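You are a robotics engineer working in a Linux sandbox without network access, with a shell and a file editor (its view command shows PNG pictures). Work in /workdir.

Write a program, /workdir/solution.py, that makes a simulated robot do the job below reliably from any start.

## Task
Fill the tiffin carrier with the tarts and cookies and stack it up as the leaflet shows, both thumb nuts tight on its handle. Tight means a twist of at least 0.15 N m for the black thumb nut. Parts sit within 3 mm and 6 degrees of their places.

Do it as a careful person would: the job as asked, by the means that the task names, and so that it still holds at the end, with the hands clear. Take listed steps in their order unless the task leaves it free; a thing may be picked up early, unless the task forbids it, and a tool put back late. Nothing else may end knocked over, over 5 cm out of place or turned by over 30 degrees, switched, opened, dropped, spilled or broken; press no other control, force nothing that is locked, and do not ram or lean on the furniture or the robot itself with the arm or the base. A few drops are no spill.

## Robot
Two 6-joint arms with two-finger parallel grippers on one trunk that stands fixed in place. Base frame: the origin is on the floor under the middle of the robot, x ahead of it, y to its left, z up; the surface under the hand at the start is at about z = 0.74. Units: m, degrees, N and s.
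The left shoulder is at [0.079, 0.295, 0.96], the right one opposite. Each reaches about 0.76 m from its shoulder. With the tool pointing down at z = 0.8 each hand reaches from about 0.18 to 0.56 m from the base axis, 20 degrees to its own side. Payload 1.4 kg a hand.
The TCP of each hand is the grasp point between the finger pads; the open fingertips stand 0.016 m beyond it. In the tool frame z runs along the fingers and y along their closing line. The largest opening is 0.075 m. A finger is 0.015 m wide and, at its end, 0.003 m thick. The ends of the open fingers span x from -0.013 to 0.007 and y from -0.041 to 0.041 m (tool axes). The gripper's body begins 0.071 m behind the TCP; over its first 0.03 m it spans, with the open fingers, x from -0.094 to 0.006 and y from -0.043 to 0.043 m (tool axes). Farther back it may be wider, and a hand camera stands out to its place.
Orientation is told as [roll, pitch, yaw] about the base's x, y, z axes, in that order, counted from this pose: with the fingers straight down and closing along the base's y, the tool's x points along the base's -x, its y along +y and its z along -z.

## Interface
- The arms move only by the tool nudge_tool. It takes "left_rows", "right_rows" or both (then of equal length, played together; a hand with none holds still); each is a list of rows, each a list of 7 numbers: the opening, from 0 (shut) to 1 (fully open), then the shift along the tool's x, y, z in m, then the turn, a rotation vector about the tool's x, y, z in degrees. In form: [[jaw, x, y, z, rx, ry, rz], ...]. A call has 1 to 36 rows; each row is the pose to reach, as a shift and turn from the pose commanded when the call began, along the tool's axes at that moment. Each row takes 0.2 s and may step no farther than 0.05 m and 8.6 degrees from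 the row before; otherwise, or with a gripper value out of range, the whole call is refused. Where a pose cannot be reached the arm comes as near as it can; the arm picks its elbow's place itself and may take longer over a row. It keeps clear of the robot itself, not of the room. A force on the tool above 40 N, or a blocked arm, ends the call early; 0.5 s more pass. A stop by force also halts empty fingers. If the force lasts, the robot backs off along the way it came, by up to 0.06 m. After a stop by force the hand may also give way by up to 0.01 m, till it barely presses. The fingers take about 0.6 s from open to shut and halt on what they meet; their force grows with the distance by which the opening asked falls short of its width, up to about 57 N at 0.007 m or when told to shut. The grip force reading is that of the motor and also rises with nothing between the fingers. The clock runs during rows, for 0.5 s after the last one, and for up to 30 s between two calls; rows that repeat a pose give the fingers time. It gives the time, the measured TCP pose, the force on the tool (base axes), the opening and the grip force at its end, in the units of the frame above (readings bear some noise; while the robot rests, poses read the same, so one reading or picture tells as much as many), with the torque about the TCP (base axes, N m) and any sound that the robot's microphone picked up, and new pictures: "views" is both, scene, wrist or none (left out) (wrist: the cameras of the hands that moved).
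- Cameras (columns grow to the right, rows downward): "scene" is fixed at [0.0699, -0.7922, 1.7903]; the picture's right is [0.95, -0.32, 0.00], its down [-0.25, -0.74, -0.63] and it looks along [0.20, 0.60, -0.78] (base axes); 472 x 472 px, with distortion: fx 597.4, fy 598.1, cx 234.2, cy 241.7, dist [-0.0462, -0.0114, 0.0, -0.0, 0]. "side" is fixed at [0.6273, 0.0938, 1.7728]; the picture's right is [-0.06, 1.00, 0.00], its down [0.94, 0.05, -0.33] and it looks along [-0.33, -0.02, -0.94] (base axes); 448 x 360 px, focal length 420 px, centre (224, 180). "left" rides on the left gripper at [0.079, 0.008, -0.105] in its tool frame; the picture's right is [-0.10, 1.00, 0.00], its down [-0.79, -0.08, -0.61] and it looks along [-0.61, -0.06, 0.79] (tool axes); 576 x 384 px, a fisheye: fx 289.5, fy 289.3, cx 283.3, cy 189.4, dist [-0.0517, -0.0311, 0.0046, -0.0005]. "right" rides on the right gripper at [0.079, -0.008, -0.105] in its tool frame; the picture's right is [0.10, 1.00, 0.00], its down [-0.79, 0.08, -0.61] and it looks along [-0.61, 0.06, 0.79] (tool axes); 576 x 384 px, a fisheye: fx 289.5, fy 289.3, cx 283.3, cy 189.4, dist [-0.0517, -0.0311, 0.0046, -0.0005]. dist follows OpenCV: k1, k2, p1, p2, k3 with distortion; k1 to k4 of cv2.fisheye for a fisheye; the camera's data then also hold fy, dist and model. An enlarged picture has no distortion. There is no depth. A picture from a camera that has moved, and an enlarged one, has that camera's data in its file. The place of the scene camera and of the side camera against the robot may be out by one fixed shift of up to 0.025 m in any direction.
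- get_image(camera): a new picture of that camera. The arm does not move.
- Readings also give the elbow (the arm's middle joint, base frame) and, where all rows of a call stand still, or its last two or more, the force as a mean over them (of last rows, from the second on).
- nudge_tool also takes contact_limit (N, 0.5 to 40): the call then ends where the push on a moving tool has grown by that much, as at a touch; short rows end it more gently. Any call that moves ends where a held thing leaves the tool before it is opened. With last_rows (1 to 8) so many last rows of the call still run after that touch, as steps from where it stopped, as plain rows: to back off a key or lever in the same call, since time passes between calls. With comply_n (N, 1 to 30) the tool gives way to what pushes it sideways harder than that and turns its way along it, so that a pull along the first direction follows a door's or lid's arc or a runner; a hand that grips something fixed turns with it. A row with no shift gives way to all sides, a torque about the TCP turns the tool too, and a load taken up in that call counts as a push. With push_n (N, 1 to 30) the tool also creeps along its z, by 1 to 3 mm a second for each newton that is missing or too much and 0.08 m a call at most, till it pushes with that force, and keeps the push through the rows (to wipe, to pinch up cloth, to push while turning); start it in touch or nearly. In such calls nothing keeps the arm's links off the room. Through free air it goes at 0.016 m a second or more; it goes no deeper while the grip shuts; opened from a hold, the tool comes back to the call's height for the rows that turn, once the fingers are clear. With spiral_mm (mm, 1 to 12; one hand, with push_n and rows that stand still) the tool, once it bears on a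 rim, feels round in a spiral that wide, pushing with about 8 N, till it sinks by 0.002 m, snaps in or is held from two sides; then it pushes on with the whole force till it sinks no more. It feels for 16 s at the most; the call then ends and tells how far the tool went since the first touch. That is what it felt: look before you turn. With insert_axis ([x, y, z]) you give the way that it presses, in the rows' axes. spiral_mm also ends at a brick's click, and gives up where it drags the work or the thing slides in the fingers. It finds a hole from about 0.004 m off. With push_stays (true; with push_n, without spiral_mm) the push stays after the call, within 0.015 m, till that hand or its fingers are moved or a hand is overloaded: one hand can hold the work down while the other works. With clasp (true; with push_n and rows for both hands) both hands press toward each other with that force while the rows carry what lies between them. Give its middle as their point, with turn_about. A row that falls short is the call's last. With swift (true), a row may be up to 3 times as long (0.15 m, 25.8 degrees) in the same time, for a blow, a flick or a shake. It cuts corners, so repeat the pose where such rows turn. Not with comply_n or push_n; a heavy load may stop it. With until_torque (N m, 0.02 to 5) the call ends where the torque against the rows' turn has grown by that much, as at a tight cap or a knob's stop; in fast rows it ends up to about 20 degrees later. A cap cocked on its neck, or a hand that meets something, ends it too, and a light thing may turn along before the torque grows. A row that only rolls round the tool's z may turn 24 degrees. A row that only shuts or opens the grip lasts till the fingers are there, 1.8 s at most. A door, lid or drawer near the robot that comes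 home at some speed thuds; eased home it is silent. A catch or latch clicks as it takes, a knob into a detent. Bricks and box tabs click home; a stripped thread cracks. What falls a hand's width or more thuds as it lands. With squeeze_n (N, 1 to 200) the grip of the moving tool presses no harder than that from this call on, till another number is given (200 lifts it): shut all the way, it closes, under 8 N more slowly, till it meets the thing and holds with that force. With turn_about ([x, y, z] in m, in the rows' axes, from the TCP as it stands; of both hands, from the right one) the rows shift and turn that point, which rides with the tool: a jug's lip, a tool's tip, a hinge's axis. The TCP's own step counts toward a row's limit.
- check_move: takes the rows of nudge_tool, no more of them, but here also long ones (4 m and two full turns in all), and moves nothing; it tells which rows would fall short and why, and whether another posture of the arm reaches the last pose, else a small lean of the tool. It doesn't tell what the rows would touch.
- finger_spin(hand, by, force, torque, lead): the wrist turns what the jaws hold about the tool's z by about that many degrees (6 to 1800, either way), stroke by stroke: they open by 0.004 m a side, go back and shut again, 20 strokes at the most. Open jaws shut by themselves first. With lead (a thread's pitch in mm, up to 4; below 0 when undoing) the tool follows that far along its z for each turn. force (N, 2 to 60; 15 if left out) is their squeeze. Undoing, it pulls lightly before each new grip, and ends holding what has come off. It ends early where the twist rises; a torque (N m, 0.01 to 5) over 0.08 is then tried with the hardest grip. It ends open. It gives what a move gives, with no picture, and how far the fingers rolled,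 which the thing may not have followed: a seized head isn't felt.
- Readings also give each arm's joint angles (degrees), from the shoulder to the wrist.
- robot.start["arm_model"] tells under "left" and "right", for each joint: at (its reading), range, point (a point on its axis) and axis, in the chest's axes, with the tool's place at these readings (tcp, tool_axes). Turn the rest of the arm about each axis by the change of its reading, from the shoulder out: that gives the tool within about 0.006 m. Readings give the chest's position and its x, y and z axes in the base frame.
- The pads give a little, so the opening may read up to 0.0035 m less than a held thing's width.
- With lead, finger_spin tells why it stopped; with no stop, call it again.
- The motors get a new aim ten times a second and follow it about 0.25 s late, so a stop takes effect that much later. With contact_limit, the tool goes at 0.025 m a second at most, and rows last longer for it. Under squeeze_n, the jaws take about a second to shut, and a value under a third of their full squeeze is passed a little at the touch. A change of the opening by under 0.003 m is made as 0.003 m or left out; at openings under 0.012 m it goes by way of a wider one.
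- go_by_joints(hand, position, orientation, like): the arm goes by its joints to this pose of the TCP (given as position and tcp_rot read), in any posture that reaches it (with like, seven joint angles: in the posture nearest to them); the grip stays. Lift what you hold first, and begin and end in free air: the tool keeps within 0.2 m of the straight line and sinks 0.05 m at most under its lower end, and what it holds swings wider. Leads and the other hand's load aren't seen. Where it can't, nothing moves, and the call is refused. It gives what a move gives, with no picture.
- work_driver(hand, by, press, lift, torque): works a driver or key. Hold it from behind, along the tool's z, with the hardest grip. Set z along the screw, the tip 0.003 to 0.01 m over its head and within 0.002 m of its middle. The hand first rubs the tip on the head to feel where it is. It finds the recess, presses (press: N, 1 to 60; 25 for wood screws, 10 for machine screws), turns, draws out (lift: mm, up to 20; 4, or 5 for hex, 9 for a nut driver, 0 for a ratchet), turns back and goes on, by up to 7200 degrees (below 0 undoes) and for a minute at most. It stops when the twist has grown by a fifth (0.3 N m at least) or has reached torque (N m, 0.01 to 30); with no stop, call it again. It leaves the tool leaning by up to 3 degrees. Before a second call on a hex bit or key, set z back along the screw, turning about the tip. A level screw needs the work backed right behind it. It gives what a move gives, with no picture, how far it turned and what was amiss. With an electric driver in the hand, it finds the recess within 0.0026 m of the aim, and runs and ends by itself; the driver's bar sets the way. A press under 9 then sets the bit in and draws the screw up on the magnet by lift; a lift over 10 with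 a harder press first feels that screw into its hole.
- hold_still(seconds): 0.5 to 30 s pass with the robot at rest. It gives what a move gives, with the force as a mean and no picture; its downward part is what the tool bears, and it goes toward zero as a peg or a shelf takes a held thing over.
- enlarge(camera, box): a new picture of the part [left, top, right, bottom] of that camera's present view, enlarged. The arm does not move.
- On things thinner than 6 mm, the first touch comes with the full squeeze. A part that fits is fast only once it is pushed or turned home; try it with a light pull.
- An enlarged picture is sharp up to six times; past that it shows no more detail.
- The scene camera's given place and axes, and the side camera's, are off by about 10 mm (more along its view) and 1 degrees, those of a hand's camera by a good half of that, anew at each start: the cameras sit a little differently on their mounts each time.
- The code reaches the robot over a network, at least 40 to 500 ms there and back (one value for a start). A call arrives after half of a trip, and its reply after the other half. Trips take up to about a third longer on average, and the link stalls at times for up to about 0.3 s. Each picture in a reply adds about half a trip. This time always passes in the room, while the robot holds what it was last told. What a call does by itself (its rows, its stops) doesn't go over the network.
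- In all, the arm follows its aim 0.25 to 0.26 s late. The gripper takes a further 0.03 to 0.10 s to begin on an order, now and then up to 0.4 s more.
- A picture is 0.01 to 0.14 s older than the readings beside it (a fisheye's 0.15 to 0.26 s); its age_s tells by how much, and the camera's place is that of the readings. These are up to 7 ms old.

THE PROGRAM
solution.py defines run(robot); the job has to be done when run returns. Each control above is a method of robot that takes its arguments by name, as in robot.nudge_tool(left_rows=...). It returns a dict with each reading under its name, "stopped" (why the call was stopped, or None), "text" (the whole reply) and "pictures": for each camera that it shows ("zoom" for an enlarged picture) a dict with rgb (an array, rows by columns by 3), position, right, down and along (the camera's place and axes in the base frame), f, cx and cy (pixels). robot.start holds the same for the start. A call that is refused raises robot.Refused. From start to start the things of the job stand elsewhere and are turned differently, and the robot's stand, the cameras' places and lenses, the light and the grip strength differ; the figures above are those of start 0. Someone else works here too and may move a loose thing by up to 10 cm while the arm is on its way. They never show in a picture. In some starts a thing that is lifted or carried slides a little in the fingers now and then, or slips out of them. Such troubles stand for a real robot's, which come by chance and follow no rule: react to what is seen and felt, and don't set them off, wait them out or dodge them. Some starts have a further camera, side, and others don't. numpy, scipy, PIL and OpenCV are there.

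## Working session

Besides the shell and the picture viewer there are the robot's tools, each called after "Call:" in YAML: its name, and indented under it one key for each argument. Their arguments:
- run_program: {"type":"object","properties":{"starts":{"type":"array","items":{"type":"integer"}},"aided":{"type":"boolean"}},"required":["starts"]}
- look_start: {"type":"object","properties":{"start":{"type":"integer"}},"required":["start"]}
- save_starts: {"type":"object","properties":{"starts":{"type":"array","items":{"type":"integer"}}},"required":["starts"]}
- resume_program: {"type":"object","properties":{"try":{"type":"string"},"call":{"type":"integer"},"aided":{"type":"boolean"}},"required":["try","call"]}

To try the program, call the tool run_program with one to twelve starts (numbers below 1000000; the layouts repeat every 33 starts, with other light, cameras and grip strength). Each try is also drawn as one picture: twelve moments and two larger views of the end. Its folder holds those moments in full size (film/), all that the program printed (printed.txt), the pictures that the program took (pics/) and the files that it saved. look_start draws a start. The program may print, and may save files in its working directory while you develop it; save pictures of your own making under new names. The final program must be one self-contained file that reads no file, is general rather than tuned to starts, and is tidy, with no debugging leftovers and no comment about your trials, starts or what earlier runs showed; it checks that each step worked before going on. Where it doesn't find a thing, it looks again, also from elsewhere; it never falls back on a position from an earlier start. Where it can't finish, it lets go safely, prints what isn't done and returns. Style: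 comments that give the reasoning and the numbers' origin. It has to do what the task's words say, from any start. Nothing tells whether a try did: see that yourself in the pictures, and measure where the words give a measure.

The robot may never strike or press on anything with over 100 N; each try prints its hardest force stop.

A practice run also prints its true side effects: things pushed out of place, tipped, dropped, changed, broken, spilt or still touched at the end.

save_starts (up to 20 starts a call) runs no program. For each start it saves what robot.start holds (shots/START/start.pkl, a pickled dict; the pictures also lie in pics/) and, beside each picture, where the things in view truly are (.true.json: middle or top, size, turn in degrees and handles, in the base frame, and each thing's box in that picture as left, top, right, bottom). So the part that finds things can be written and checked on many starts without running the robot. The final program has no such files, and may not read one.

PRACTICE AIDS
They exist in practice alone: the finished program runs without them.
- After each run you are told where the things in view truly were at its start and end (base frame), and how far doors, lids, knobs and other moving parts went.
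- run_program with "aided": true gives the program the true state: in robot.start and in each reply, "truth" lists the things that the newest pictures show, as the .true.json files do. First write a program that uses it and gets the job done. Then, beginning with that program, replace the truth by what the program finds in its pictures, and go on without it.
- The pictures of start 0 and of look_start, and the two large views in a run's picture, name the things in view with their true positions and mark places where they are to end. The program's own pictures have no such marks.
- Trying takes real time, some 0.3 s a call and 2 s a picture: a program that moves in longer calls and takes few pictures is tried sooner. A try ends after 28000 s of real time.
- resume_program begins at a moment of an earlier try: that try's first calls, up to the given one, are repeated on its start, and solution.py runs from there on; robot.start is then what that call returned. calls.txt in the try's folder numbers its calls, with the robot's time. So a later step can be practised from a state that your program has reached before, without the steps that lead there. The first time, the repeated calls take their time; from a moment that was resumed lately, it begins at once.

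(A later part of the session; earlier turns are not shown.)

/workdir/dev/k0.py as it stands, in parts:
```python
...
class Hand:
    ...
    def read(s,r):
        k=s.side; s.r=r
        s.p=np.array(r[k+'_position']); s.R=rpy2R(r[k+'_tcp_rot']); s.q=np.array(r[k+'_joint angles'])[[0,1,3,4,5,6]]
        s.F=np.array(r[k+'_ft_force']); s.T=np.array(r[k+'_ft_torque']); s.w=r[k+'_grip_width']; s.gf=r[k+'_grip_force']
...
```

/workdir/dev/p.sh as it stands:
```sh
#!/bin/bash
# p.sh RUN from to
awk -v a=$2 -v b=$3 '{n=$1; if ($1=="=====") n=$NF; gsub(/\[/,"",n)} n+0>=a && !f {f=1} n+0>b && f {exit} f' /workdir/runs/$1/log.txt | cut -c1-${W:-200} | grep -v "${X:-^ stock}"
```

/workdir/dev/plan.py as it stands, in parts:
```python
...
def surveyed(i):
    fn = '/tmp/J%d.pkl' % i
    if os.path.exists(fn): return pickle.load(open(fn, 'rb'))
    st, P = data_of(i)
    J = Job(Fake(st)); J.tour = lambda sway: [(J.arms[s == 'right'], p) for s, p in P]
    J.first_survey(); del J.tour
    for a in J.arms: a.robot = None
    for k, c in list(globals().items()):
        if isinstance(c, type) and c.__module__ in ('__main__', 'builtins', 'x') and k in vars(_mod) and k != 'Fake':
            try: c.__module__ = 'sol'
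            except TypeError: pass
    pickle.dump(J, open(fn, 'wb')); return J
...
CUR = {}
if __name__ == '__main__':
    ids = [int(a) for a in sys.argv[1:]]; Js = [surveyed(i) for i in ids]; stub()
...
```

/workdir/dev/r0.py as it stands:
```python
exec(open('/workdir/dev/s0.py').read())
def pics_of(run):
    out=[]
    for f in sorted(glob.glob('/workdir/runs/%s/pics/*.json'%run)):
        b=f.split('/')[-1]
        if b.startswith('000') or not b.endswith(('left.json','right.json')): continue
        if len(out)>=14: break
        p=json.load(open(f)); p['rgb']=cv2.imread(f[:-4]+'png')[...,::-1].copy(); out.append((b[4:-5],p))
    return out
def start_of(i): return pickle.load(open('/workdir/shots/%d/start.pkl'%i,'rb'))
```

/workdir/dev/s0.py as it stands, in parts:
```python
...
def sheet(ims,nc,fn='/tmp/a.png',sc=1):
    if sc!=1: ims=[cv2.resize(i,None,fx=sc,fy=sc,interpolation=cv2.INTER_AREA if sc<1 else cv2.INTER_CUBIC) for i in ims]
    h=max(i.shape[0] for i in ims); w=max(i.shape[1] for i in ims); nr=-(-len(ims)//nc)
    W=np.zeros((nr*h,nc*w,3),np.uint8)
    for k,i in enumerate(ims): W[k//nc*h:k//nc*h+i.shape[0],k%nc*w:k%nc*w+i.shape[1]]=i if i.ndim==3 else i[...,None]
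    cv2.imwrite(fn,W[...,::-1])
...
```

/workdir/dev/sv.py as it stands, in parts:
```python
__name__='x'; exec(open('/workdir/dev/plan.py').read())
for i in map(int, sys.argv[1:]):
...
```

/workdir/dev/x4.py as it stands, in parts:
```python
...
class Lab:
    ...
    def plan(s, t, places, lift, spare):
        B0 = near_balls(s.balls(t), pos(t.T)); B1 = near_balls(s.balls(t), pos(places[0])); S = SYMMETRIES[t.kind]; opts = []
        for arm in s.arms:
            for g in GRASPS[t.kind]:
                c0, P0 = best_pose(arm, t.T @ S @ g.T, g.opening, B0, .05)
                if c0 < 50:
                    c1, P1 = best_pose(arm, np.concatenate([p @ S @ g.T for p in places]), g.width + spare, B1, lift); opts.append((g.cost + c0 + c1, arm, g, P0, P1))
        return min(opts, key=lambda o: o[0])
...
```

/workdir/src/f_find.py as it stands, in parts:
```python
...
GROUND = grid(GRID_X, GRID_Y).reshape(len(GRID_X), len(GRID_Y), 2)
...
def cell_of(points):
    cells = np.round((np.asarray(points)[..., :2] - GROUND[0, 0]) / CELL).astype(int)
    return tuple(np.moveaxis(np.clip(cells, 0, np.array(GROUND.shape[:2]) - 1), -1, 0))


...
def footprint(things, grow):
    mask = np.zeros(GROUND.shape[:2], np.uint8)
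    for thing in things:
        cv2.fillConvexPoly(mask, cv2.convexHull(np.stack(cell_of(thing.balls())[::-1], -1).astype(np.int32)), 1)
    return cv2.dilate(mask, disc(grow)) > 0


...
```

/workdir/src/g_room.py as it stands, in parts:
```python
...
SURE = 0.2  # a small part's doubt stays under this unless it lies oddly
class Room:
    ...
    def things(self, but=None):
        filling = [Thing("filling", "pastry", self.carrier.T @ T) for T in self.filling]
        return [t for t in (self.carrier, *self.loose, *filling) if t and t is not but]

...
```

```bash
cd /workdir && X="vs truth" W=260 dev/p.sh 043_start69 222 312 | head -60; grep -A1 "^25[5-8] \|^31[01] " runs/043_start69/calls.log
```

```text
===== review [] 247
   251 fit base 0.71 d 0.6 -3.7 6.5 -0.8 -0.1 1.2
   252 examine pineapple doubt 0.00 -> chocolate lean 156 score -0.11 lead 0.03 d -3.2 6.4 -2.9 (0.8s)
   253 examine pineapple doubt 0.00 -> pineapple lean 1 score 0.75 lead 0.41 d 0.3 -2.8 -0.4 (0.4s)
   253 fit pineapple 0.72 d 0.2 -0.2 -0.0 -0.0 0.0 0.0
   254 examine pineapple doubt 0.00 -> chocolate lean 86 score -0.06 lead 0.11 d -2.7 -8.0 6.5 (0.4s)
   255 examine pineapple doubt 0.00 -> pineapple lean 1 score 0.76 lead 0.37 d 3.2 -2.7 -0.4 (0.4s)
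   255 fit pineapple 0.73 d -0.1 0.1 -0.1 -0.0 0.1 0.0
   filling   off: -24.9 21.9 11.7 | 20.1 19.4 12.3
===== put_in ['pineapple'] 255
 255 pick pineapple at 552.1 -21.9 758.5 lean 0 left cost 26.8 yaw 28 tilt 20 -> 551.8 -19.3 758.8 lean 1 yaw 11 tilt 20
  [258 nudge_tool] stopped in row 15 (left hand): the force on the tool passed its limit at 40 N (the readings are from after the stop); the commanded pose is now the measured one
Setback with the four pineapple pastries: the left hand was stopped on its way: stopped in row 15 (left hand): the force on the tool passed its limit at 40 N (the readings are from after the stop); the commanded pose is now the measured one.
===== recover [] 258
 stock 574.6 4.3 90.0 yellow 444.0 146.0 740.0 0.00; pink 732.0 322.0 740.0 0.00; lid 634.0 162.0 740.0 0.00; handle 488.0 -4.0 740.0 0.00; chocolate 366.0 -276.0 740.0 0.05; nut 356.0 42.0 740.0 0.03; chocolate 384.0 -80.0 740.0 0.03; chocolate 358.0 -154.0 7
===== review [] 298
   302 fit base 0.72 d 0.7 -2.3 6.3 -1.0 -0.3 -1.4
   303 examine pineapple doubt 0.00 -> chocolate lean 155 score -0.09 lead 0.03 d -4.0 6.8 -3.1 (0.8s)
   304 examine pineapple doubt 0.00 -> pineapple lean 1 score 0.76 lead 0.41 d 0.0 -2.7 -0.9 (0.4s)
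   304 fit pineapple 0.73 d -0.1 0.2 -0.0 -0.0 -0.0 -0.0
   305 examine pineapple doubt 0.00 -> chocolate lean 87 score -0.05 lead 0.10 d -0.6 -9.1 3.6 (0.9s)
   306 examine pineapple doubt 0.00 -> pineapple lean 0 score 0.74 lead 0.33 d 2.8 -2.3 -0.3 (0.5s)
   306 fit pineapple 0.75 d -0.4 0.3 -0.1 -0.0 0.1 -0.0
   filling   off: -24.5 22.6 11.7 | 20.5 20.0 12.4
===== put_in ['pineapple'] 306
 306 pick pineapple at 552.1 -21.6 758.3 lean 0 left cost 24.8 yaw 27 tilt 20 -> 552.5 -19.5 758.6 lean 1 yaw 11 tilt 20
   310 fit base 0.65 d 6.6 -5.1 2.4 -0.5 -0.5 0.2
   310 fit pineapple 0.77 d 6.4 -5.6 -0.0 -0.1 0.1 0.0
  [311 nudge_tool] stopped in row 8 (left hand): the force on the tool passed its limit at 40 N (the readings are from after the stop); the commanded pose is now the measured one
Setback with the four pineapple pastries: the hand met something over the pineapple.
===== recover [] 311
 stock 574.0 6.0 90.0 yellow 446.0 148.0 740.0 0.00; pink 734.0 322.0 740.0 0.00; lid 632.0 162.0 740.0 0.00; handle 488.0 -4.0 740.0 0.00; nut 358.0 42.0 740.0 0.02; chocolate 386.0 -82.0 740.0 0.01; nut 354.0 -214.0 740.0 0.03; chocolate 374.0 -26.0 740.0 0.
256 left rows 4 pos [0.532, 0.028, 0.9223] rot [0.4, -23.5, -32.2] F [-6.7, 3.5, -1.9] w 74.6 gf 0.1 
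      follow  off -0.8 1.2 -5.6 0.3 0.4 -0.0
257 left rows 11 pos [0.5154, -0.0066, 0.924] rot [-10.6, -21.4, 29.5] F [-6.5, 4.9, -1.9] w 34.7 gf 0.0 
      follow  off -1.6 1.3 1.3 0.2 0.3 0.2
258 left rows 15 pos [0.5244, -0.0142, 0.7984] rot [-4.5, -18.3, 27.3] F [-0.9, 0.7, 0.0] w 34.7 gf 0.0 
      follow shake off -23.2 13.8 -33.0 3.8 5.8 0.0
--
311 left rows 14 pos [0.5374, -0.0214, 0.7902] rot [-7.3, -20.2, 28.0] F [2.1, -1.1, 0.8] w 34.7 gf 0.1 
      follow shake off -15.7 11.4 -13.1 2.4 2.8 0.2
```

```bash
cd /workdir && X="vs truth" W=200 dev/p.sh 043_start83 345 428 | head -60; grep -A1 "^36[0-9] \|^41[0-9] \|^42[0-6] " runs/043_start83/calls.log | cut -c1-130 | head -60
```

```text
 345 pick pineapple at 340.0 24.1 740.0 lean 0 right cost 12.5 yaw 48 tilt 20 -> 555.9 -30.8 756.1 lean 0 yaw 17 tilt 20
   349 examine pineapple doubt 0.00 -> pineapple lean 0 score 0.60 lead 0.27 d -1.7 6.9 3.5 (0.5s)
 349 pick pineapple at 338.2 31.1 743.5 lean 0 right cost 12.2 yaw 48 tilt 20 -> 555.9 -30.8 756.1 lean 0 yaw 17 tilt 20
   351 fit pineapple 0.70 d 0.4 0.1 -0.2 0.2 0.1 -0.0
   353 fit pineapple 0.67 d -0.7 0.3 -0.0 0.1 0.1 -0.0
   355 fit pineapple 0.70 d 1.1 -0.8 0.2 0.1 0.1 -0.0
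   356 grip 0.0 -> 24.6 F 3.7
   358 fit pineapple 0.68 d -2.7 2.0 0.1 1.1 1.4 -0.9
      in hand -0.8 1.2 -1.2 0.1 -0.2 -0.1
   362 fit base 0.71 d 3.8 6.1 0.5 0.0 0.0 0.1
   362 fit pineapple 0.67 d 1.2 1.0 -0.7 1.6 0.3 -0.8
      in hand -1.0 1.0 -1.3 0.1 -0.2 -0.1
  [364 nudge_tool] right hand out of reach, approached as far as the arm can: row 1 (row 1: the arm can't take that pose from this posture; short by 0.005 m and 0.0 degrees)
   369 fit base 0.72 d 1.9 2.7 -0.4 0.2 -0.2 0.3
   369 fit pineapple 0.73 d -2.0 -0.6 -0.0 0.1 -0.0 -0.0
   375 fit base 0.69 d -0.3 0.8 -0.3 0.4 0.3 -0.2
   375 fit pineapple 0.75 d 0.5 0.2 -0.0 0.0 0.0 -0.0
   381 fit base 0.69 d 0.3 -0.9 0.5 0.4 0.4 0.1
   381 fit pineapple 0.71 d 0.3 -0.4 -0.0 0.0 0.0 -0.0
      SET pineapple 23.0 -22.3 12.0 yaw 17 tilt 21
   382 grip 35.4 -> 33.0 F 0.1
   383 grip 38.4 -> 33.3 F 0.1
   384 grip 41.4 -> 33.6 F 0.1
   386 fit base 0.38 d 0.6 -2.0 -1.1 0.1 -0.5 -0.3
   386 fit pineapple 0.33 d 1.0 -2.8 -0.0 -0.1 0.0 0.0  FAILED
===== review [] 386
   390 fit base 0.21 d 4.1 -9.8 -3.9 -0.2 -0.1 -2.7  FAILED
Setback with the four pineapple pastries: the carrier is not at its place.
===== recover [] 390
  [426 nudge_tool] heard: thud, thud
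 stock 539.5 -46.1 89.1 yellow 402.0 110.0 740.0 0.00; pink 736.0 180.0 740.0 0.00; lid 570.0 102.0 740.0 0.00; nut 708.0 -36.0 740.0 0.01; cashew 700.0 -188.0 740.0 0.02; pineapple 708.0 -428.0 740.0
360 right rows 10 pos [0.5331, -0.0494, 0.9142] rot [8.2, -19.0, 15.3] F [8.5, 4.4, 2.5] w 24.6 gf 3.3 
      follow  off 4.3 0.8 11.0 0.9 -1.1 -0.2
361 right rows 15 pos [0.5492, -0.0408, 0.8088] rot [7.4, -16.5, 15.4] F [-9.8, -5.0, 0.4] w 24.6 gf 3.9 
      follow shake off -6.6 -5.2 -5.2 -0.5 1.1 -0.4
363 right rows 11 pos [0.5536, -0.0324, 0.8114] rot [7.9, -17.1, 15.8] F [0.6, -0.3, -1.3] w 24.6 gf 3.3 
      follow shake off -6.1 -2.6 -2.9 -0.3 0.5 0.1
364 right rows 10 pos [0.5537, -0.0327, 0.8097] rot [7.8, -17.0, 15.7] F [2.4, 0.9, -1.0] w 24.6 gf 4.0 
      follow shake off -6.0 -2.9 -4.7 -0.4 0.6 -0.0
365 right rows 16 pos [0.5599, -0.0298, 0.7786] rot [8.2, -18.2, 15.8] F [1.1, 0.4, -0.2] w 24.6 gf 3.6 
      follow shake off 0.5 0.2 0.6 0.3 -0.4 0.2
366 right rows 10 pos [0.5591, -0.0307, 0.7769] rot [8.0, -17.4, 15.6] F [-4.6, -2.4, 0.2] w 24.6 gf 4.3 
      follow shake off -0.5 -0.9 -1.4 -0.1 0.3 -0.1
367 right rows 10 pos [0.5604, -0.0296, 0.7796] rot [7.9, -17.9, 15.7] F [4.0, 1.3, -0.9] w 24.6 gf 3.6 
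      follow shake off 0.9 0.2 1.5 -0.0 -0.2 -0.0
368 right rows 4 pos [0.5613, -0.0286, 0.7743] rot [8.1, -18.4, 15.7] F [-5.0, -2.4, 0.6] w 24.6 gf 3.2 
370 right rows 4 pos [0.5626, -0.0281, 0.7795] rot [8.0, -18.4, 15.7] F [3.4, 1.4, -0.9] w 24.6 gf 4.0 
--
411 left rows 20 pos [0.4793, 0.3604, 0.959] rot [1.0, -13.9, 55.3] F [0.2, -0.3, 0.1] w 75.0 gf 0.1 
      follow shake off -1.3 -0.4 0.2 -0.1 0.1 0.1
413 left rows 22 pos [0.2024, 0.4669, 0.97] rot [0.1, 1.4, 50.5] F [-1.1, -0.8, -1.6] w 75.0 gf 0.0 
      follow shake off 0.2 0.2 -0.4 0.1 0.1 0.0
414 right rows 2 pos [0.2074, -0.4616, 0.9755] rot [2.6, 2.4, -48.4] F [0.1, 1.2, -2.7] w 34.8 gf 0.0 
      follow  off 1.2 -0.2 -2.1 0.1 0.1 -0.2
415 right rows 10 pos [0.2411, -0.2772, 0.9756] rot [1.0, 2.2, 1.0] F [3.2, -0.9, 0.4] w 35.1 gf 0.0 
      follow  off -0.0 1.4 2.2 0.4 -0.1 -0.3
416 right rows 11 pos [0.2394, -0.2776, 0.9591] rot [0.6, 2.7, 1.2] F [0.3, 0.1, -1.8] w 35.4 gf 0.1 
      follow shake off -1.9 0.9 0.6 0.0 0.4 -0.1
418 right rows 2 pos [0.2388, -0.277, 0.9725] rot [0.6, 2.9, 1.3] F [-0.9, -0.4, -4.0] w 35.4 gf 0.1 
      follow  off -0.7 0.6 -1.6 -0.0 0.2 0.1
419 right rows 10 pos [0.2531, -0.0755, 0.9722] rot [-0.7, 2.4, 11.4] F [0.4, 0.2, -1.9] w 35.7 gf 0.1 
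      follow  off -0.1 0.3 -2.0 -0.1 0.1 0.1
420 right rows 11 pos [0.2544, -0.0758, 0.9595] rot [-0.8, 2.1, 11.3] F [1.3, 0.8, -1.2] w 35.7 gf 0.2 
      follow shake off 1.3 -0.0 0.4 -0.2 -0.2 -0.0
422 right rows 16 pos [0.2798, -0.2029, 0.961] rot [0.5, 16.7, 1.1] F [-4.4, -1.3, -3.2] w 36.0 gf 0.0 
      follow shake off 2.5 -0.1 -0.6 0.1 -0.6 -0.1
424 right rows 17 pos [0.3977, -0.1046, 0.956] rot [-2.6, -2.5, -28.5] F [-5.0, -3.0, -3.6] w 36.3 gf 0.0 
      follow shake off -3.8 -2.4 -3.0 -0.6 1.0 -0.0
426 right rows 22 pos [0.4808, -0.0805, 1.0001] rot [1.2, -23.2, 41.2] F [1.8, 1.6, 1.5] w 74.4 gf 0.0 
      follow shake off -1.9 1.7 4.4 0.4 0.1 0.2
```

```bash
cd /workdir && cat runs/039_start*/log.txt runs/043_start*/log.txt | awk '$2=="grip" && $3>0 {d=$5-$3; if (d<-1.2) print $3, $5, $7}' | sort | uniq -c | sort -k2n | head -40; echo; cat runs/043_start*/log.txt | awk '$2=="grip" && $3==35.4 {printf "%s ", $5}' | tr ' ' '\n' | sort -n | uniq -c | awk '{printf "%s:%s ", $2, $1}'; echo; cat runs/043_start*/log.txt | awk '$2=="grip" && $3==0 && $5>15 && $5<29 {print int($5+0.5), int($7+0.5)}' | sort -n | uniq -c | awk '{printf "w%s/F%s:%s ", $2, $3, $1}'
```

```text
      1 26.4 20.9 8.4
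      1 26.4 23.8 4.9
      1 26.4 24.7 3.2
      1 26.4 24.8 2.9
      1 26.4 24.8 3.0
      1 26.4 24.8 3.3
      1 26.4 24.8 3.7
      1 26.4 24.9 2.7
      1 26.4 24.9 3.2
      1 26.4 25.0 2.4
      1 26.4 25.0 3.1
      1 26.4 25.0 3.2
      1 26.4 25.0 3.8
      2 26.4 23.8 5.1
      3 26.4 24.8 3.2
      3 26.4 25.0 2.9
      1 35.4 31.6 0.0
      1 35.4 32.3 0.1
      1 35.4 33.0 0.1
      1 38.4 33.1 0.0
      1 38.4 33.3 0.1
      1 38.4 33.7 0.1
      1 41.4 33.6 0.1
      1 41.4 33.8 0.1
      1 41.4 34.5 0.0

31.6:1 32.3:1 33.0:1 34.8:4 34.9:4 35.0:18 35.1:8 35.2:38 35.3:5 35.4:34 35.5:29 35.6:18 35.7:27 35.8:12 35.9:14 36.0:5 
w16/F54:1 w19/F54:1 w19/F55:1 w19/F57:2 w19/F58:2 w20/F6:1 w21/F13:1 w21/F14:1 w21/F19:1 w22/F13:1 w22/F27:1 w22/F28:2 w22/F29:1 w22/F3:1 w22/F40:1 w22/F41:1 w22/F43:2 w22/F5:3 w23/F11:1 w23/F12:1 w23/F13:3 w23/F14:10 w23/F15:10 w23/F16:2 w23/F18:1 w23/F25:1 w23/F26:3 w23/F27:2 w23/F28:3 w23/F29:1 w23/F38:2 w23/F39:5 w23/F4:2 w23/F40:4 w23/F41:2 w23/F42:3 w23/F43:1 w23/F5:1 w23/F6:3 w23/F8:1 w23/F9:1 w24/F1:1 w24/F14:2 w24/F15:2 w24/F3:2 w24/F4:5 w24/F5:7 w25/F1:2 w25/F2:6 w25/F3:81 w25/F4:16 w26/F1:4 w26/F2:17 w26/F3:17 w27/F1:32 w27/F2:28 w28/F2:1 
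```

```bash
cd /workdir && for s in 70 88 98 78; do echo "== $s"; awk '$2=="grip" && $3==0 && $5>15 && $5<24.2 {print}' runs/043_start$s/log.txt | tr '\n' ';'; echo; done; cat dev/bumps.py; python dev/bumps.py 043 | head -60
```

```text
== 70
   198 grip 0.0 -> 23.7 F 5.3;   312 grip 0.0 -> 23.8 F 5.1;   845 grip 0.0 -> 18.7 F 54.9;   932 grip 0.0 -> 22.9 F 26.2;   976 grip 0.0 -> 22.6 F 27.2;   1233 grip 0.0 -> 22.9 F 13.3;   1243 grip 0.0 -> 23.2 F 12.9;   1244 grip 0.0 -> 22.6 F 41.9;   1252 grip 0.0 -> 23.1 F 12.3;   1253 grip 0.0 -> 22.8 F 41.7;   1263 grip 0.0 -> 23.4 F 14.2;   1264 grip 0.0 -> 22.6 F 41.7;   1273 grip 0.0 -> 23.2 F 14.0;
== 88
   87 grip 0.0 -> 23.8 F 5.4;   243 grip 0.0 -> 22.4 F 12.7;   499 grip 0.0 -> 20.7 F 13.1;   800 grip 0.0 -> 23.1 F 17.8;   826 grip 0.0 -> 22.8 F 5.8;   870 grip 0.0 -> 23.5 F 1.0;   917 grip 0.0 -> 22.1 F 3.1;   1366 grip 0.0 -> 18.7 F 53.9;   1398 grip 0.0 -> 16.3 F 54.4;   1464 grip 0.0 -> 22.8 F 26.8;   1509 grip 0.0 -> 22.8 F 26.3;   1707 grip 0.0 -> 22.8 F 10.6;   1717 grip 0.0 -> 23.5 F 14.5;   1718 grip 0.0 -> 22.4 F 41.0;   1728 grip 0.0 -> 23.5 F 13.9;   1729 grip 0.0 -> 22.8 F 41.0;   1742 grip 0.0 -> 23.1 F 12.8;   1743 grip 0.0 -> 23.1 F 40.5;   1753 grip 0.0 -> 23.5 F 13.7;
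== 98
   790 grip 0.0 -> 23.9 F 5.0;   1147 grip 0.0 -> 21.1 F 19.2;   1229 grip 0.0 -> 18.9 F 57.4;   1314 grip 0.0 -> 22.9 F 28.1;   1348 grip 0.0 -> 22.4 F 28.2;   1560 grip 0.0 -> 23.1 F 14.6;   1568 grip 0.0 -> 23.1 F 15.3;   1569 grip 0.0 -> 22.7 F 39.1;   1580 grip 0.0 -> 22.9 F 14.5;   1581 grip 0.0 -> 22.7 F 38.1;   1590 grip 0.0 -> 23.1 F 14.1;   1591 grip 0.0 -> 22.5 F 39.0;   1598 grip 0.0 -> 22.9 F 13.6;
== 78
   127 grip 0.0 -> 23.8 F 5.1;   280 grip 0.0 -> 23.0 F 5.5;
import re,glob,sys
import numpy as np
for d in sorted(glob.glob('/workdir/runs/%s_start*'%sys.argv[1])):
    L=open(d+'/log.txt').read().split('\n'); last=None; pick=[]; print(d.split('/')[-1])
    for l in L:
        if ' pick ' in l: pick.append(l.strip()[:150])
        if l.startswith('====='): stage=l
        m=re.match(r'\s+(\d+) fit base ([\d.]+) d (.*)',l)
        if m:
            v=np.array(m[3].replace('FAILED','').split(),float)
            if abs(v[5])>2.2 or np.hypot(*v[:2])>7 or 'FAILED' in l: print('  ',last,'->',m[1],m[2],v,stage[6:],'|',pick[-1] if pick else '')
            last=m[1]
043_start68
   181 -> 203 0.61 [ 5.4 -5.7  1.9 -0.8 -0.  -0.3] put_in ['pineapple'] 181 | 186 pick pineapple at 370.1 -92.5 752.7 lean 1 left cost 8.5 yaw -48 tilt 21 -> 534.8 57.7 755.1 lean 1 yaw -37 tilt 21
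   210 -> 213 0.61 [ 7.1 -2.   1.9 -0.3 -0.4  0.4] put_in ['pineapple'] 181 | 186 pick pineapple at 370.1 -92.5 752.7 lean 1 left cost 8.5 yaw -48 tilt 21 -> 534.8 57.7 755.1 lean 1 yaw -37 tilt 21
   213 -> 255 0.58 [-7.4  5.  -0.9 -0.  -0.4 -0.2] put_in ['pineapple'] 213 | 242 pick pineapple at 315.8 2.1 743.2 lean 0 left cost 10.4 yaw -58 tilt 11 -> 507.0 97.8 758.0 lean 1 yaw -18 tilt 11
   280 -> 288 0.15 [13.5 -5.7 -1.3  0.2 -0.3  0.2] put_in ['pineapple'] 284 | 284 pick pineapple at 531.9 57.6 755.3 lean 0 left cost 21.0 yaw -48 tilt 20 -> 536.7 55.9 755.4 lean 0 yaw -37 tilt 20
   330 -> 338 0.22 [13.2 -6.9 -1.2 -0.3 -0.5  0.2] put_in ['pineapple'] 334 | 334 pick pineapple at 531.9 57.7 755.3 lean 0 left cost 21.1 yaw -48 tilt 20 -> 536.6 56.0 755.5 lean 0 yaw -37 tilt 20
   383 -> 391 0.16 [13.9 -6.  -2.5  0.  -0.6  0.4] put_in ['pineapple'] 387 | 387 pick pineapple at 532.0 57.6 755.4 lean 0 left cost 21.1 yaw -48 tilt 20 -> 536.7 55.9 755.6 lean 0 yaw -37 tilt 20
   429 -> 437 0.18 [13.6 -6.2 -1.8 -0.1  0.2 -4.4] put_in ['pineapple'] 433 | 433 pick pineapple at 531.8 57.8 755.0 lean 0 left cost 21.0 yaw -48 tilt 20 -> 536.6 56.1 755.2 lean 0 yaw -37 tilt 20
   481 -> 489 0.29 [11.  -6.4  1.4 -0.9  0.7 -2.6] put_in ['pineapple'] 485 | 485 pick pineapple at 532.2 58.3 755.2 lean 0 left cost 21.2 yaw -33 tilt 20 -> 537.0 56.7 755.3 lean 0 yaw -37 tilt 20
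   549 -> 554 0.35 [12.6 -6.  -1.5 -0.1 -0.3 -1.3] put_in ['pineapple'] 538 | 538 pick pineapple at 532.4 58.2 755.3 lean 0 left cost 21.2 yaw -33 tilt 20 -> 537.2 56.6 755.5 lean 0 yaw -37 tilt 21
   554 -> 561 0.23 [-9.   4.9 -5.5  0.8  0.6  2.6] put_in ['pineapple'] 538 | 538 pick pineapple at 532.4 58.2 755.3 lean 0 left cost 21.2 yaw -33 tilt 20 -> 537.2 56.6 755.5 lean 0 yaw -37 tilt 21
   738 -> 828 0.19 [12.1 -6.2 -1.8  0.1 -0.2  4.5] put_in ['pineapple'] 738 | 814 pick pineapple at 314.5 11.0 740.1 lean 6 left cost 9.0 yaw -32 tilt 15 -> 539.1 55.3 757.3 lean 0 yaw -37 tilt 20
043_start69
   58 -> 62 0.67 [ 6.1 -6.8  5.8 -0.5 -0.5 -1.1] seat_base [] 42 | 42 pick base at 586.8 -18.1 740.0 lean 0 left cost 5.8 yaw -2 tilt 30 -> 580.0 16.0 740.0 lean 0 yaw 0 tilt 30
   200 -> 205 0.22 [10.1 -1.4  8.  -0.7  0.  -2.4] put_in ['pineapple'] 175 | 179 pick pineapple at 625.1 -186.6 751.0 lean 0 right cost 18.9 yaw 56 tilt 31 -> 563.4 -15.3 758.7 lean 1 yaw 27 tilt 31
   302 -> 310 0.65 [ 6.6 -5.1  2.4 -0.5 -0.5  0.2] put_in ['pineapple'] 306 | 306 pick pineapple at 552.1 -21.6 758.3 lean 0 left cost 24.8 yaw 27 tilt 20 -> 552.5 -19.5 758.6 lean 1 yaw 11 tilt 20
   349 -> 357 0.63 [ 6.7 -4.6  2.1 -0.4 -0.5  0.4] put_in ['pineapple'] 353 | 353 pick pineapple at 551.5 -21.8 758.4 lean 0 left cost 25.2 yaw 28 tilt 20 -> 551.1 -19.6 758.6 lean 1 yaw 11 tilt 20
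   443 -> 447 0.67 [ 6.3 -4.   1.3 -0.6 -0.5 -0.2] put_in ['pineapple'] 443 | 443 pick pineapple at 555.3 23.0 759.5 lean 0 left cost 24.2 yaw -12 tilt 20 -> 550.6 24.6 757.4 lean 1 yaw -12 tilt 21
   658 -> 699 0.74 [ 8.9 -1.5  1.1 -0.8 -0.4  0.3] put_in ['pineapple'] 658 | 686 pick pineapple at 422.6 35.3 743.2 lean 1 left cost 14.4 yaw -18 tilt 31 -> 588.7 -16.4 758.6 lean 1 yaw -48 tilt 31
   725 -> 733 0.75 [11.7 -4.9  3.5 -0.7 -0.7  0.3] put_in ['pineapple'] 729 | 729 pick pineapple at 588.7 -10.9 756.6 lean 0 left cost 28.7 yaw -49 tilt 30 -> 589.4 -13.7 756.9 lean 0 yaw -48 tilt 31
   733 -> 772 0.77 [-1.2 -3.7  4.1 -0.3 -0.3 -4. ] review [] 768 | 729 pick pineapple at 588.7 -10.9 756.6 lean 0 left cost 28.7 yaw -49 tilt 30 -> 589.4 -13.7 756.9 lean 0 yaw -48 tilt 31
043_start70
   217 -> 223 0.65 [-8.5 -7.5 -0.8 -0.1 -0.2 -1.2] put_in ['pineapple'] 183 | 187 pick pineapple at 632.1 -70.4 743.6 lean 0 right cost 17.3 yaw 40 tilt 31 -> 517.8 74.7 756.5 lean 0 yaw 26 tilt 31
   1177 -> 1186 0.70 [ 2.7 -0.4  0.1 -0.1  0.1  3.6] run_down [] 998 | 969 pick nut at 355.8 387.8 740.7 lean 0 left cost 2.7 yaw 15 tilt -10 -> 525.8 21.6 856.6 lean 0 yaw -152 tilt -10
   1206 -> 1212 0.56 [-0.8  0.5  0.8 -0.5  0.2 -3.7] run_down [] 998 | 969 pick nut at 355.8 387.8 740.7 lean 0 left cost 2.7 yaw 15 tilt -10 -> 525.8 21.6 856.6 lean 0 yaw -152 tilt -10
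043_start71
   1541 -> 1549 0.54 [-7.4 -6.5 -7.1 -0.4  0.8  1.5] run_down [] 1413 | 1383 pick nut at 263.6 147.1 740.7 lean 1 left cost 0.9 yaw -30 tilt 0 -> 466.7 196.3 854.5 lean 1 yaw 0 tilt 0
   1666 -> 1680 0.60 [-1.7  0.1 -1.7 -0.2  0.  -2.9] tighten [] 1593 | 1383 pick nut at 263.6 147.1 740.7 lean 1 left cost 0.9 yaw -30 tilt 0 -> 466.7 196.3 854.5 lean 1 yaw 0 tilt 0
043_start74
   218 -> 223 0.75 [-8.2 -3.2  0.6  0.5 -0.5  4.8] put_in ['pineapple'] 194 | 198 pick pineapple at 677.2 -197.4 742.0 lean 1 right cost 16.7 yaw -11 tilt 31 -> 515.9 66.1 755.8 lean 1 yaw -26 tilt 31
   1241 -> 1248 0.00 [0. 0. 0. 0. 0. 0.] start_nut [] 1224 | 1227 pick nut at 287.9 -89.0 741.6 lean 1 right cost 3.1 yaw 75 tilt -29 -> 535.8 -23.6 858.3 lean 1 yaw -85 tilt -29
043_start77
043_start78
   None -> 45 0.55 [-4.  -3.4  5.5 -0.4 -0.4  2.8] seat_base [] 41 | 41 pick base at 608.4 95.2 740.0 lean 0 left cost 8.1 yaw 47 tilt 30 -> 572.0 96.0 740.0 lean 0 yaw -20 tilt 30
043_start83
   335 -> 362 0.71 [3.8 6.1 0.5 0.  0.  0.1] put_in ['pineapple'] 323 | 349 pick pineapple at 338.2 31.1 743.5 lean 0 right cost 12.2 yaw 48 tilt 20 -> 555.9 -30.8 756.1 lean 0 yaw 17 tilt 20
   386 -> 390 0.21 [ 4.1 -9.8 -3.9 -0.2 -0.1 -2.7] review [] 386 | 349 pick pineapple at 338.2 31.1 743.5 lean 0 right cost 12.2 yaw 48 tilt 20 -> 555.9 -30.8 756.1 lean 0 yaw 17 tilt 20
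   390 -> 436 0.09 [ -7.  -10.8  -5.1  -0.1   0.4  -2.8] review [] 433 | 349 pick pineapple at 338.2 31.1 743.5 lean 0 right cost 12.2 yaw 48 tilt 20 -> 555.9 -30.8 756.1 lean 0 yaw 17 tilt 20
   497 -> 505 0.36 [ 2.7 -0.3 -2.4  1.2  0.1 -4.1] put_in ['pineapple'] 501 | 501 pick pineapple at 451.3 -119.3 770.4 lean 176 right cost 91.0 yaw 2 tilt 51 -> 331.3 29.0 755.4 lean 94 yaw 150 tilt -36
   507 -> 511 0.29 [ 5.9  5.  -0.4 -0.1 -0.3  3.3] put_in ['pineapple'] 501 | 501 pick pineapple at 451.3 -119.3 770.4 lean 176 right cost 91.0 yaw 2 tilt 51 -> 331.3 29.0 755.4 lean 94 yaw 150 tilt -36
   577 -> 580 0.44 [-1.2 -0.8  1.1  0.4 -0.2  5.2] put_in ['pineapple'] 553 | 572 pick pineapple at 453.7 -121.2 769.5 lean 176 left cost 88.9 yaw -31 tilt 48 -> 481.0 -7.4 756.7 lean 100 yaw 60 tilt -30
   580 -> 584 0.40 [ 0.7 -2.6 -1.3  0.8 -0.3  4.8] put_in ['pineapple'] 553 | 572 pick pineapple at 453.7 -121.2 769.5 lean 176 left cost 88.9 yaw -31 tilt 48 -> 481.0 -7.4 756.7 lean 100 yaw 60 tilt -30
   584 -> 633 0.56 [-0.9  1.8 -1.9  1.3 -0.3  2.8] review [] 630 | 572 pick pineapple at 453.7 -121.2 769.5 lean 176 left cost 88.9 yaw -31 tilt 48 -> 481.0 -7.4 756.7 lean 100 yaw 60 tilt -30
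043_start88
   1412 -> 1417 0.58 [ 0.8  0.5  0.2 -0.6  0.1  4.5] stack ['handle'] 1387 | 1387 pick handle at 564.9 -4.0 740.0 lean 0 left cost 15.6 yaw -85 tilt 47 -> 465.4 10.6 850.6 lean 1 yaw -95 tilt 48
   1417 -> 1420 0.63 [-0.2 -0.1 -0.1 -0.7  0.1 -4.4] stack ['handle'] 1387 | 1387 pick handle at 564.9 -4.0 740.0 lean 0 left cost 15.6 yaw -85 tilt 47 -> 465.4 10.6 850.6 lean 1 yaw -95 tilt 48
   1423 -> 1425 0.66 [-0.1  0.1 -0.2 -0.7  0.1 -2.9] stack ['handle'] 1387 | 1387 pick handle at 564.9 -4.0 740.0 lean 0 left cost 15.6 yaw -85 tilt 47 -> 465.4 10.6 850.6 lean 1 yaw -95 tilt 48
   1425 -> 1430 0.66 [ 0.6  0.5  0.4 -0.7  0.1  2.9] stack ['handle'] 1387 | 1387 pick handle at 564.9 -4.0 740.0 lean 0 left cost 15.6 yaw -85 tilt 47 -> 465.4 10.6 850.6 lean 1 yaw -95 tilt 48
   1430 -> 1433 0.63 [-0.4 -0.3  0.  -0.6  0.1 -2.3] stack ['handle'] 1387 | 1387 pick handle at 564.9 -4.0 740.0 lean 0 left cost 15.6 yaw -85 tilt 47 -> 465.4 10.6 850.6 lean 1 yaw -95 tilt 48
043_start89
   56 -> 60 0.63 [ 5.5 -6.6  2.  -0.2 -0.1 -2.1] seat_base [] 41 | 41 pick base at 626.1 134.3 740.0 lean 0 left cost 5.9 yaw 15 tilt 30 -> 356.0 120.0 740.0 lean 0 yaw 0 tilt 30
043_start92
   526 -> 532 0.52 [10.5 -3.8  2.8 -0.2  0.8 -0.3] put_in ['chocolate'] 480 | 506 pick chocolate at 308.3 37.8 742.7 lean 1 left cost 8.5 yaw -35 tilt 21 -> 547.0 69.8 785.6 lean 0 yaw -34 tilt 21
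   532 -> 538 0.70 [-7.2  2.3 -1.6 -0.5 -0.3  0.2] put_in ['chocolate'] 480 | 506 pick chocolate at 308.3 37.8 742.7 lean 1 left cost 8.5 yaw -35 tilt 21 -> 547.0 69.8 785.6 lean 0 yaw -34 tilt 21
   538 -> 541 0.21 [-5.2  3.3  6.1 -0.2 -0.1 -1.7] put_in ['chocolate'] 480 | 506 pick chocolate at 308.3 37.8 742.7 lean 1 left cost 8.5 yaw -35 tilt 21 -> 547.0 69.8 785.6 lean 0 yaw -34 tilt 21
   727 -> 734 0.32 [11.5 -6.4 -2.2 -0.5 -0.  -4.1] put_in ['chocolate'] 715 | 715 pick chocolate at 545.0 75.8 784.9 lean 0 left cost 18.0 yaw -3 tilt 20 -> 548.8 68.0 784.9 lean 0 yaw -34 tilt 20
   789 -> 811 0.30 [ -2.    1.6 -12.1   0.1   0.1   3.4] put_in ['chocolate'] 793 | 797 pick chocolate at 343.3 37.3 739.3 lean 1 left cost 9.0 yaw -33 tilt 21 -> 548.6 69.5 785.3 lean 0 yaw -34 tilt 20
   881 -> 888 0.18 [12.8 -4.5 -2.5 -0.1 -0.1 -4.6] put_in ['chocolate'] 864 | 868 pick chocolate at 348.0 40.4 739.4 lean 1 left cost 9.9 yaw -33 tilt 21 -> 548.3 68.6 785.1 lean 0 yaw -34 tilt 20
   963 -> 970 0.22 [  4.6 -11.5   2.   -0.2  -0.   -3.2] put_in ['chocolate'] 946 | 950 pick chocolate at 346.6 42.4 741.2 lean 3 left cost 9.6 yaw 43 tilt 18 -> 547.6 68.6 785.2 lean 0 yaw -34 tilt 20
043_start98
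```

```bash
cd /workdir && tail -5 runs/043_start98/printed.txt; X="vs truth" W=200 dev/p.sh 043_start98 995 1016 | head -30; grep -A1 "^100[5-9] \|^101[0-5] " runs/043_start98/calls.log | cut -c1-130; awk '/F \[/ {split($0,a,"F \\["); split(a[2],b,"[],]"); f=sqrt(b[1]^2+b[2]^2+b[3]^2); if (f>13) print}' runs/043_start98/calls.log | cut -c1-130 | head; grep " pick " runs/043_start98/log.txt | awk '{print $1,$3,$5,$6,$7,$9,$10,$12,$14,$16}' | tr '\n' ';'
```

```text
1014 Setback with the four cashew pastries: the cashew slipped in the fingers.
1606 The carrier is filled and stacked, and both nuts are tight.
   996 fit base 0.69 d 0.6 -0.9 -0.0 0.6 0.1 -0.1
   996 fit cashew 0.55 d 0.3 0.4 0.0 -0.0 0.2 0.0
      SET cashew -19.3 20.1 72.2 yaw 45 tilt 12
   997 grip 35.4 -> 35.7 F 0.1
   999 fit base 0.70 d 0.2 0.2 -0.0 0.7 0.1 0.0
   999 fit cashew 0.70 d 1.9 2.6 0.1 0.1 -0.1 0.0
      AFTER -19.8 20.5 72.3
===== put_in ['cashew'] 999
 999 pick cashew at 413.6 -15.3 815.5 lean 0 left cost 11.9 yaw -45 tilt 10 -> 416.1 -15.5 816.4 lean 1 yaw -45 tilt 9
   1004 fit base 0.66 d -1.2 -1.4 0.4 -0.5 0.2 0.3
   1004 fit cashew 0.69 d 0.6 2.1 0.0 -0.1 -0.0 0.0
   1006 fit base 0.70 d -0.8 -0.2 -0.1 -0.5 0.2 -0.1
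   1006 fit cashew 0.71 d -0.9 0.1 0.0 -0.1 -0.0 0.0
   1008 fit base 0.69 d 0.4 0.0 -0.1 -0.5 0.1 0.0
   1008 fit cashew 0.70 d 0.3 0.0 -0.0 -0.0 0.1 0.0
   1009 grip 0.0 -> 24.8 F 3.8
   1011 fit cashew 0.74 d 0.8 -2.4 -2.6 -1.7 -0.4 -3.2
      in hand -0.2 -0.7 1.4 -0.1 0.1 -0.2
   1013 fit base 0.68 d 0.2 -1.2 -0.2 -0.8 0.2 -0.3
   1013 fit cashew 0.55 d -0.2 -1.7 -3.6 -4.4 4.1 -5.2
      in hand 1.4 -0.9 2.4 -0.1 0.1 -0.2
  [1014 nudge_tool] stopped in row 10 (left hand): the held thing left the tool; the commanded pose is now the measured one
Setback with the four cashew pastries: the cashew slipped in the fingers.
===== recover [] 1014
   1015 grip 0.0 -> 0.0 F 22.3
   1016 grip 9.0 -> 8.1 F 0.1
 stock 438.9 -39.6 90.0 lid 482.0 114.0 740.0 0.00; handle 334.0 -38.0 740.0 0.00; nut 254.0 -122.0 740.0 0.01; nut 374.0 -406.0 740.0 0.01; cashew 560.0 406.0 740.0 0.75; cashew 484.0 572.0 740.0 0.2
1005 left rows 15 pos [0.4152, -0.0097, 0.8533] rot [1.5, -7.6, -45.1] F [0.3, 0.0, 0.2] w 35.0 gf 0.1 
      follow shake off 0.3 0.5 0.3 0.2 -0.0 -0.0
1007 left rows 13 pos [0.4138, -0.0096, 0.8398] rot [1.3, -7.7, -45.2] F [-0.4, -0.1, -0.3] w 35.0 gf 0.0 
      follow shake off -0.2 0.5 1.0 -0.1 0.0 -0.2
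1009 left rows 3 pos [0.4137, -0.0097, 0.8398] rot [1.3, -7.7, -45.3] F [-0.7, -1.1, -0.4] w 24.8 gf 3.8 {'squeeze_n': 1.8}
1010 left rows 8 pos [0.4128, -0.0095, 0.8855] rot [1.3, -7.4, -45.4] F [-6.9, 7.1, -1.5] w 23.0 gf 15.4 
      follow  off -0.8 0.1 0.6 0.2 0.2 -0.1
1012 left rows 10 pos [0.4161, -0.0125, 0.8809] rot [1.1, -8.3, -45.3] F [-3.1, 1.8, -0.9] w 21.5 gf 5.2 
      follow shake off 0.8 -1.6 2.1 -0.1 -0.4 0.1
1014 left rows 10 pos [0.4155, -0.0125, 0.8788] rot [0.6, -7.8, -45.6] F [-5.6, 5.5, -1.5] w 9.5 gf 0.0 
1015 left rows 3 pos [0.4157, -0.012, 0.8782] rot [0.6, -7.8, -45.6] F [-2.0, 1.3, -1.0] w 0.0 gf 22.3 
1016 left rows 3 pos [0.4162, -0.0124, 0.8776] rot [0.6, -8.0, -45.6] F [2.0, -1.9, -0.1] w 8.1 gf 0.1 
54 right rows 15 pos [0.4307, 0.036, 0.9694] rot [3.3, -20.9, -1.2] F [-8.3, -7.3, -10.0] w 5.5 gf 57.7 
1336 right rows 17 pos [0.376, -0.4101, 0.8309] rot [1.1, 24.0, -134.6] F [-7.7, -0.7, 15.0] w 37.4 gf 0.1 
1340 right rows 14 pos [0.371, -0.4122, 0.8291] rot [0.6, 18.6, -135.0] F [-9.3, -1.9, 16.7] w 37.4 gf 0.0 
42 base 465.5 -56.2 740.0 0 right 1.6 81 20;60 green 290.7 344.6 740.0 0 left 4.3 90 20;103 pineapple 573.3 -159.8 740.0 0 right 9.2 -12 20;108 pineapple 572.1 -158.6 742.4 0 right 8.2 3 21;140 pineapple 271.0 -93.2 740.0 0 left 8.4 -63 20;145 pineapple 267.0 -93.6 744.2 1 left 8.1 -65 21;179 pineapple 244.5 15.8 740.0 0 left 9.7 -87 20;183 pineapple 241.8 16.1 742.1 1 left 9.4 -87 21;205 pineapple 362.4 -316.4 748.0 0 right 12.1 90 -0;210 pineapple 362.0 -314.9 749.0 1 right 11.4 46 -0;240 pineapple 453.4 -56.0 756.5 0 left 17.8 -33 20;281 pineapple 411.4 -12.3 756.5 0 right 19.9 -45 -0;329 pineapple 456.2 -57.6 756.2 0 left 17.5 -48 20;368 pineapple 412.3 -11.1 756.2 0 right 19.9 -46 0;412 pineapple 453.7 -55.2 756.2 0 left 19.1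 -48 20;456 pineapple 460.1 -60.6 756.1 0 left 18.8 -34 20;501 yellow 292.1 169.7 740.0 0 right 1.2 131 10;532 chocolate 214.6 -338.7 740.0 0 right 8.3 -93 20;536 chocolate 212.2 -341.5 743.3 1 right 8.1 -96 22;570 chocolate 508.1 -224.3 740.0 0 right 7.6 -12 20;574 chocolate 508.9 -225.1 742.5 1 right 7.5 -15 21;596 chocolate 185.6 -55.0 740.0 0 right 15.9 30 -20;600 chocolate 183.6 -52.6 744.7 1 right 10.2 12 -20;618 chocolate 292.0 15.9 740.0 0 left 7.5 -57 20;622 chocolate 292.3 13.4 743.2 1 left 7.2 -60 21;656 chocolate 328.7 -245.4 748.0 0 right 10.3 0 10;660 chocolate 327.6 -243.3 751.0 1 right 9.6 13 11;703 chocolate 415.9 -58.2 786.2 0 right 15.7 76 0;743 pink 560.6 281.7 740.0 0 left 1.6 70 20;778 cashew 193.3 -176.7 740.0 0 right 11.2 29 -10;783 cashew 192.5 -175.1 744.4 1 right 11.0 33 -10;816 cashew 517.1 -297.3 740.0 0 right 5.7 0 20;820 cashew 515.8 -297.3 742.8 1 right 5.4 1 21;851 cashew 271.8 -389.7 740.0 0 right 6.2 -15 0;855 cashew 270.8 -391.2 743.2 1 right 6.2 -15 1;889 cashew 439.3 -326.4 748.0 0 right 8.6 -90 20;893 cashew 436.6 -327.2 750.6 1 right 7.2 -91 21;929 cashew 457.3 -59.9 815.4 0 right 14.8 -43 20;965 cashew 413.7 -59.5 815.5 0 right 12.4 59 10;999 cashew 413.6 -15.3 815.5 0 left 11.9 -45 10;1064 cashew 459.4 -56.1 816.6 0 left 13.4 -45 20;1099 cashew 416.2 -56.4 816.6 0 right 15.2 74 10;1136 cashew 410.3 -22.1 816.5 0 left 14.1 -64 10;1186 cashew 457.0 -57.4 816.4 0 right 16.3 42 20;1221 lid 482.0 114.0 740.0 0 left 1.1 12 20;1257 handle 334.0 -38.0 740.0 0 right 1.5 -7 30;1303 nut 254.0 -122.0 740.0 0 right 1.1 45 0;1307 nut 254.7 -118.6 742.7 1 right 1.0 45 1;1333 nut 374.0 -406.0 740.0 0 right 3.4 -135 -20;1337 nut 370.1 -408.5 738.2 4 right 2.9 -135 -16;
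```

View /workdir/runs/043_start98/film.png

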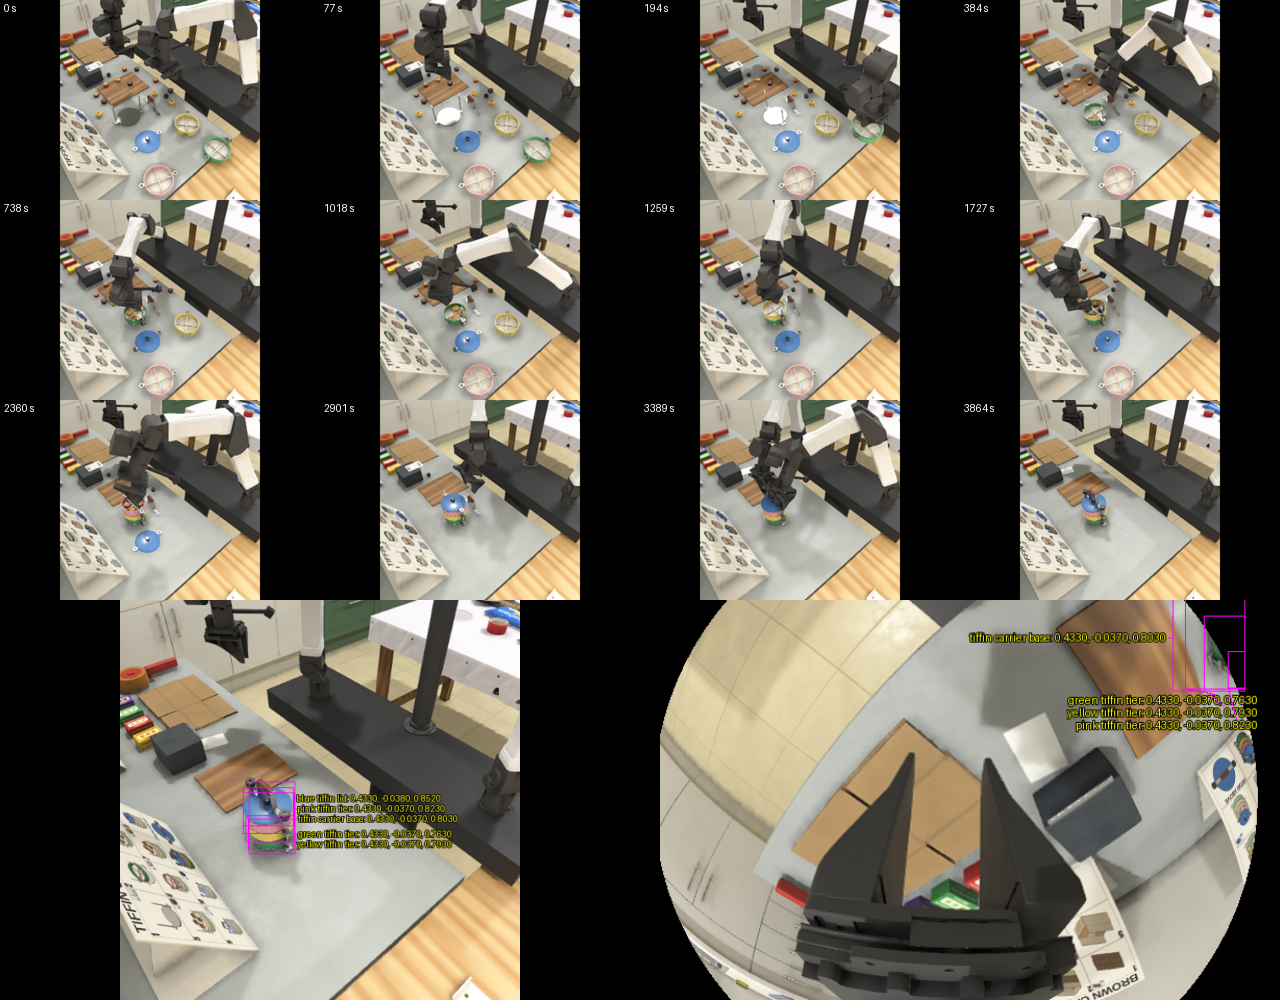

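```bash
cd /workdir && sed -n 40,70p dev/s0.py; cat > /tmp/m.py <<'EOF'
exec(open('/workdir/dev/plan.py').read().split("if __name__")[0])
def top(J, sc=1):
    im = np.full((*GROUND.shape[:2], 3), 90, np.uint8); im[J.bare] = 170; im[J.board] = (170, 120, 60)
    for b in J.clutter[J.clutter[:, 2] > .77]: cv2.circle(im, tuple(int(c) for c in cell_of(b[:2])[::-1]), 3, (20, 20, 20), -1)
    for t in J.things():
        if t.doubt < SURE or not t.small: im[footprint([t], 0)] = (255, 255, 255) if t is J.carrier else (255, 0, 0) if t.small else (0, 90, 255)
    for x in (.3, .4, .5, .6): im[cell_of([x, 0])[0], ::4] = 0
    im[::4, cell_of([.3, 0])[1]] = 0
    return np.ascontiguousarray(im[10:340, 20:560][::-1, ::-1])
if __name__ == '__main__':
    ims = []
    for i in range(33):
        J = surveyed(i); im = cv2.resize(top(J), None, fx=.55, fy=.55, interpolation=cv2.INTER_AREA); cv2.putText(im, str(i), (2, 14), 0, .5, (255, 255, 0), 1); ims.append(im)
    sheet(ims, 5)
EOF
OMP_NUM_THREADS=1 python /tmp/m.py
```

```text
def close_of(i, run='025'):
    D=pickle.load(open('/workdir/runs/%s_start%d/close.pkl'%(run,i),'rb')); arms={s:Arm(Fake(D['start']),s) for s in('left','right')}
    for a,(e,m,t) in zip(arms.values(),D['cal']): a.set_errors(e); a.mount=m; a.table_tint=t
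    return D,arms
NAMES = {'baked pineapple tart': 'pineapple', 'chocolate tart': 'chocolate', 'cashew cookie': 'cashew'}
def mock(i, cls=None):
    R = (cls or Room)(Fake(pickle.load(open('/workdir/shots/%d/start.pkl' % (i % 33), 'rb'))))
    for t in truth(i):
        if 'base' in t['name']: R.carrier = Thing('base', 'base', flat([*t['centre'][:2], TABLE], t['yaw']))
        elif 'tier' in t['name']: R.loose.append(Thing(t['name'].split()[0], 'tier', flat([*t['centre'][:2], TABLE], t['yaw'])))
        elif t['name'] in NAMES: R.loose.append(Thing(NAMES[t['name']], 'pastry', flat([*t['centre'][:2], t['centre'][2] - .0107]))); R.loose[-1].tilt = t['tilt']
    return R
def stacked_shape(n):
    parts = [('tier', .008), ('tier', .038), ('tier', .068), ('lid', .0975), ('handle', .1055)][:n]
    return Shape(*SHAPES['base'].solids, *[Placed(x, shift(z=z)) for k, z in parts for x in SHAPES[k].solids])
import types
_mod = types.ModuleType('sol'); sys.modules['sol'] = _mod
for _k, _c in list(globals().items()):
    if isinstance(_c, type): setattr(_mod, _k, _c)
def ck(run, n): return pickle.load(open('/workdir/runs/%s/ck_%04d.pkl' % (run, n), 'rb'))[0]
def yt(T): return 'yaw %.0f tilt %.0f' % (heading(np.cross(T[:3, 1], UP)), math.degrees(math.atan2(T[:3, 2] @ unit(np.cross(T[:3, 1], UP)), -T[2, 2])))
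```

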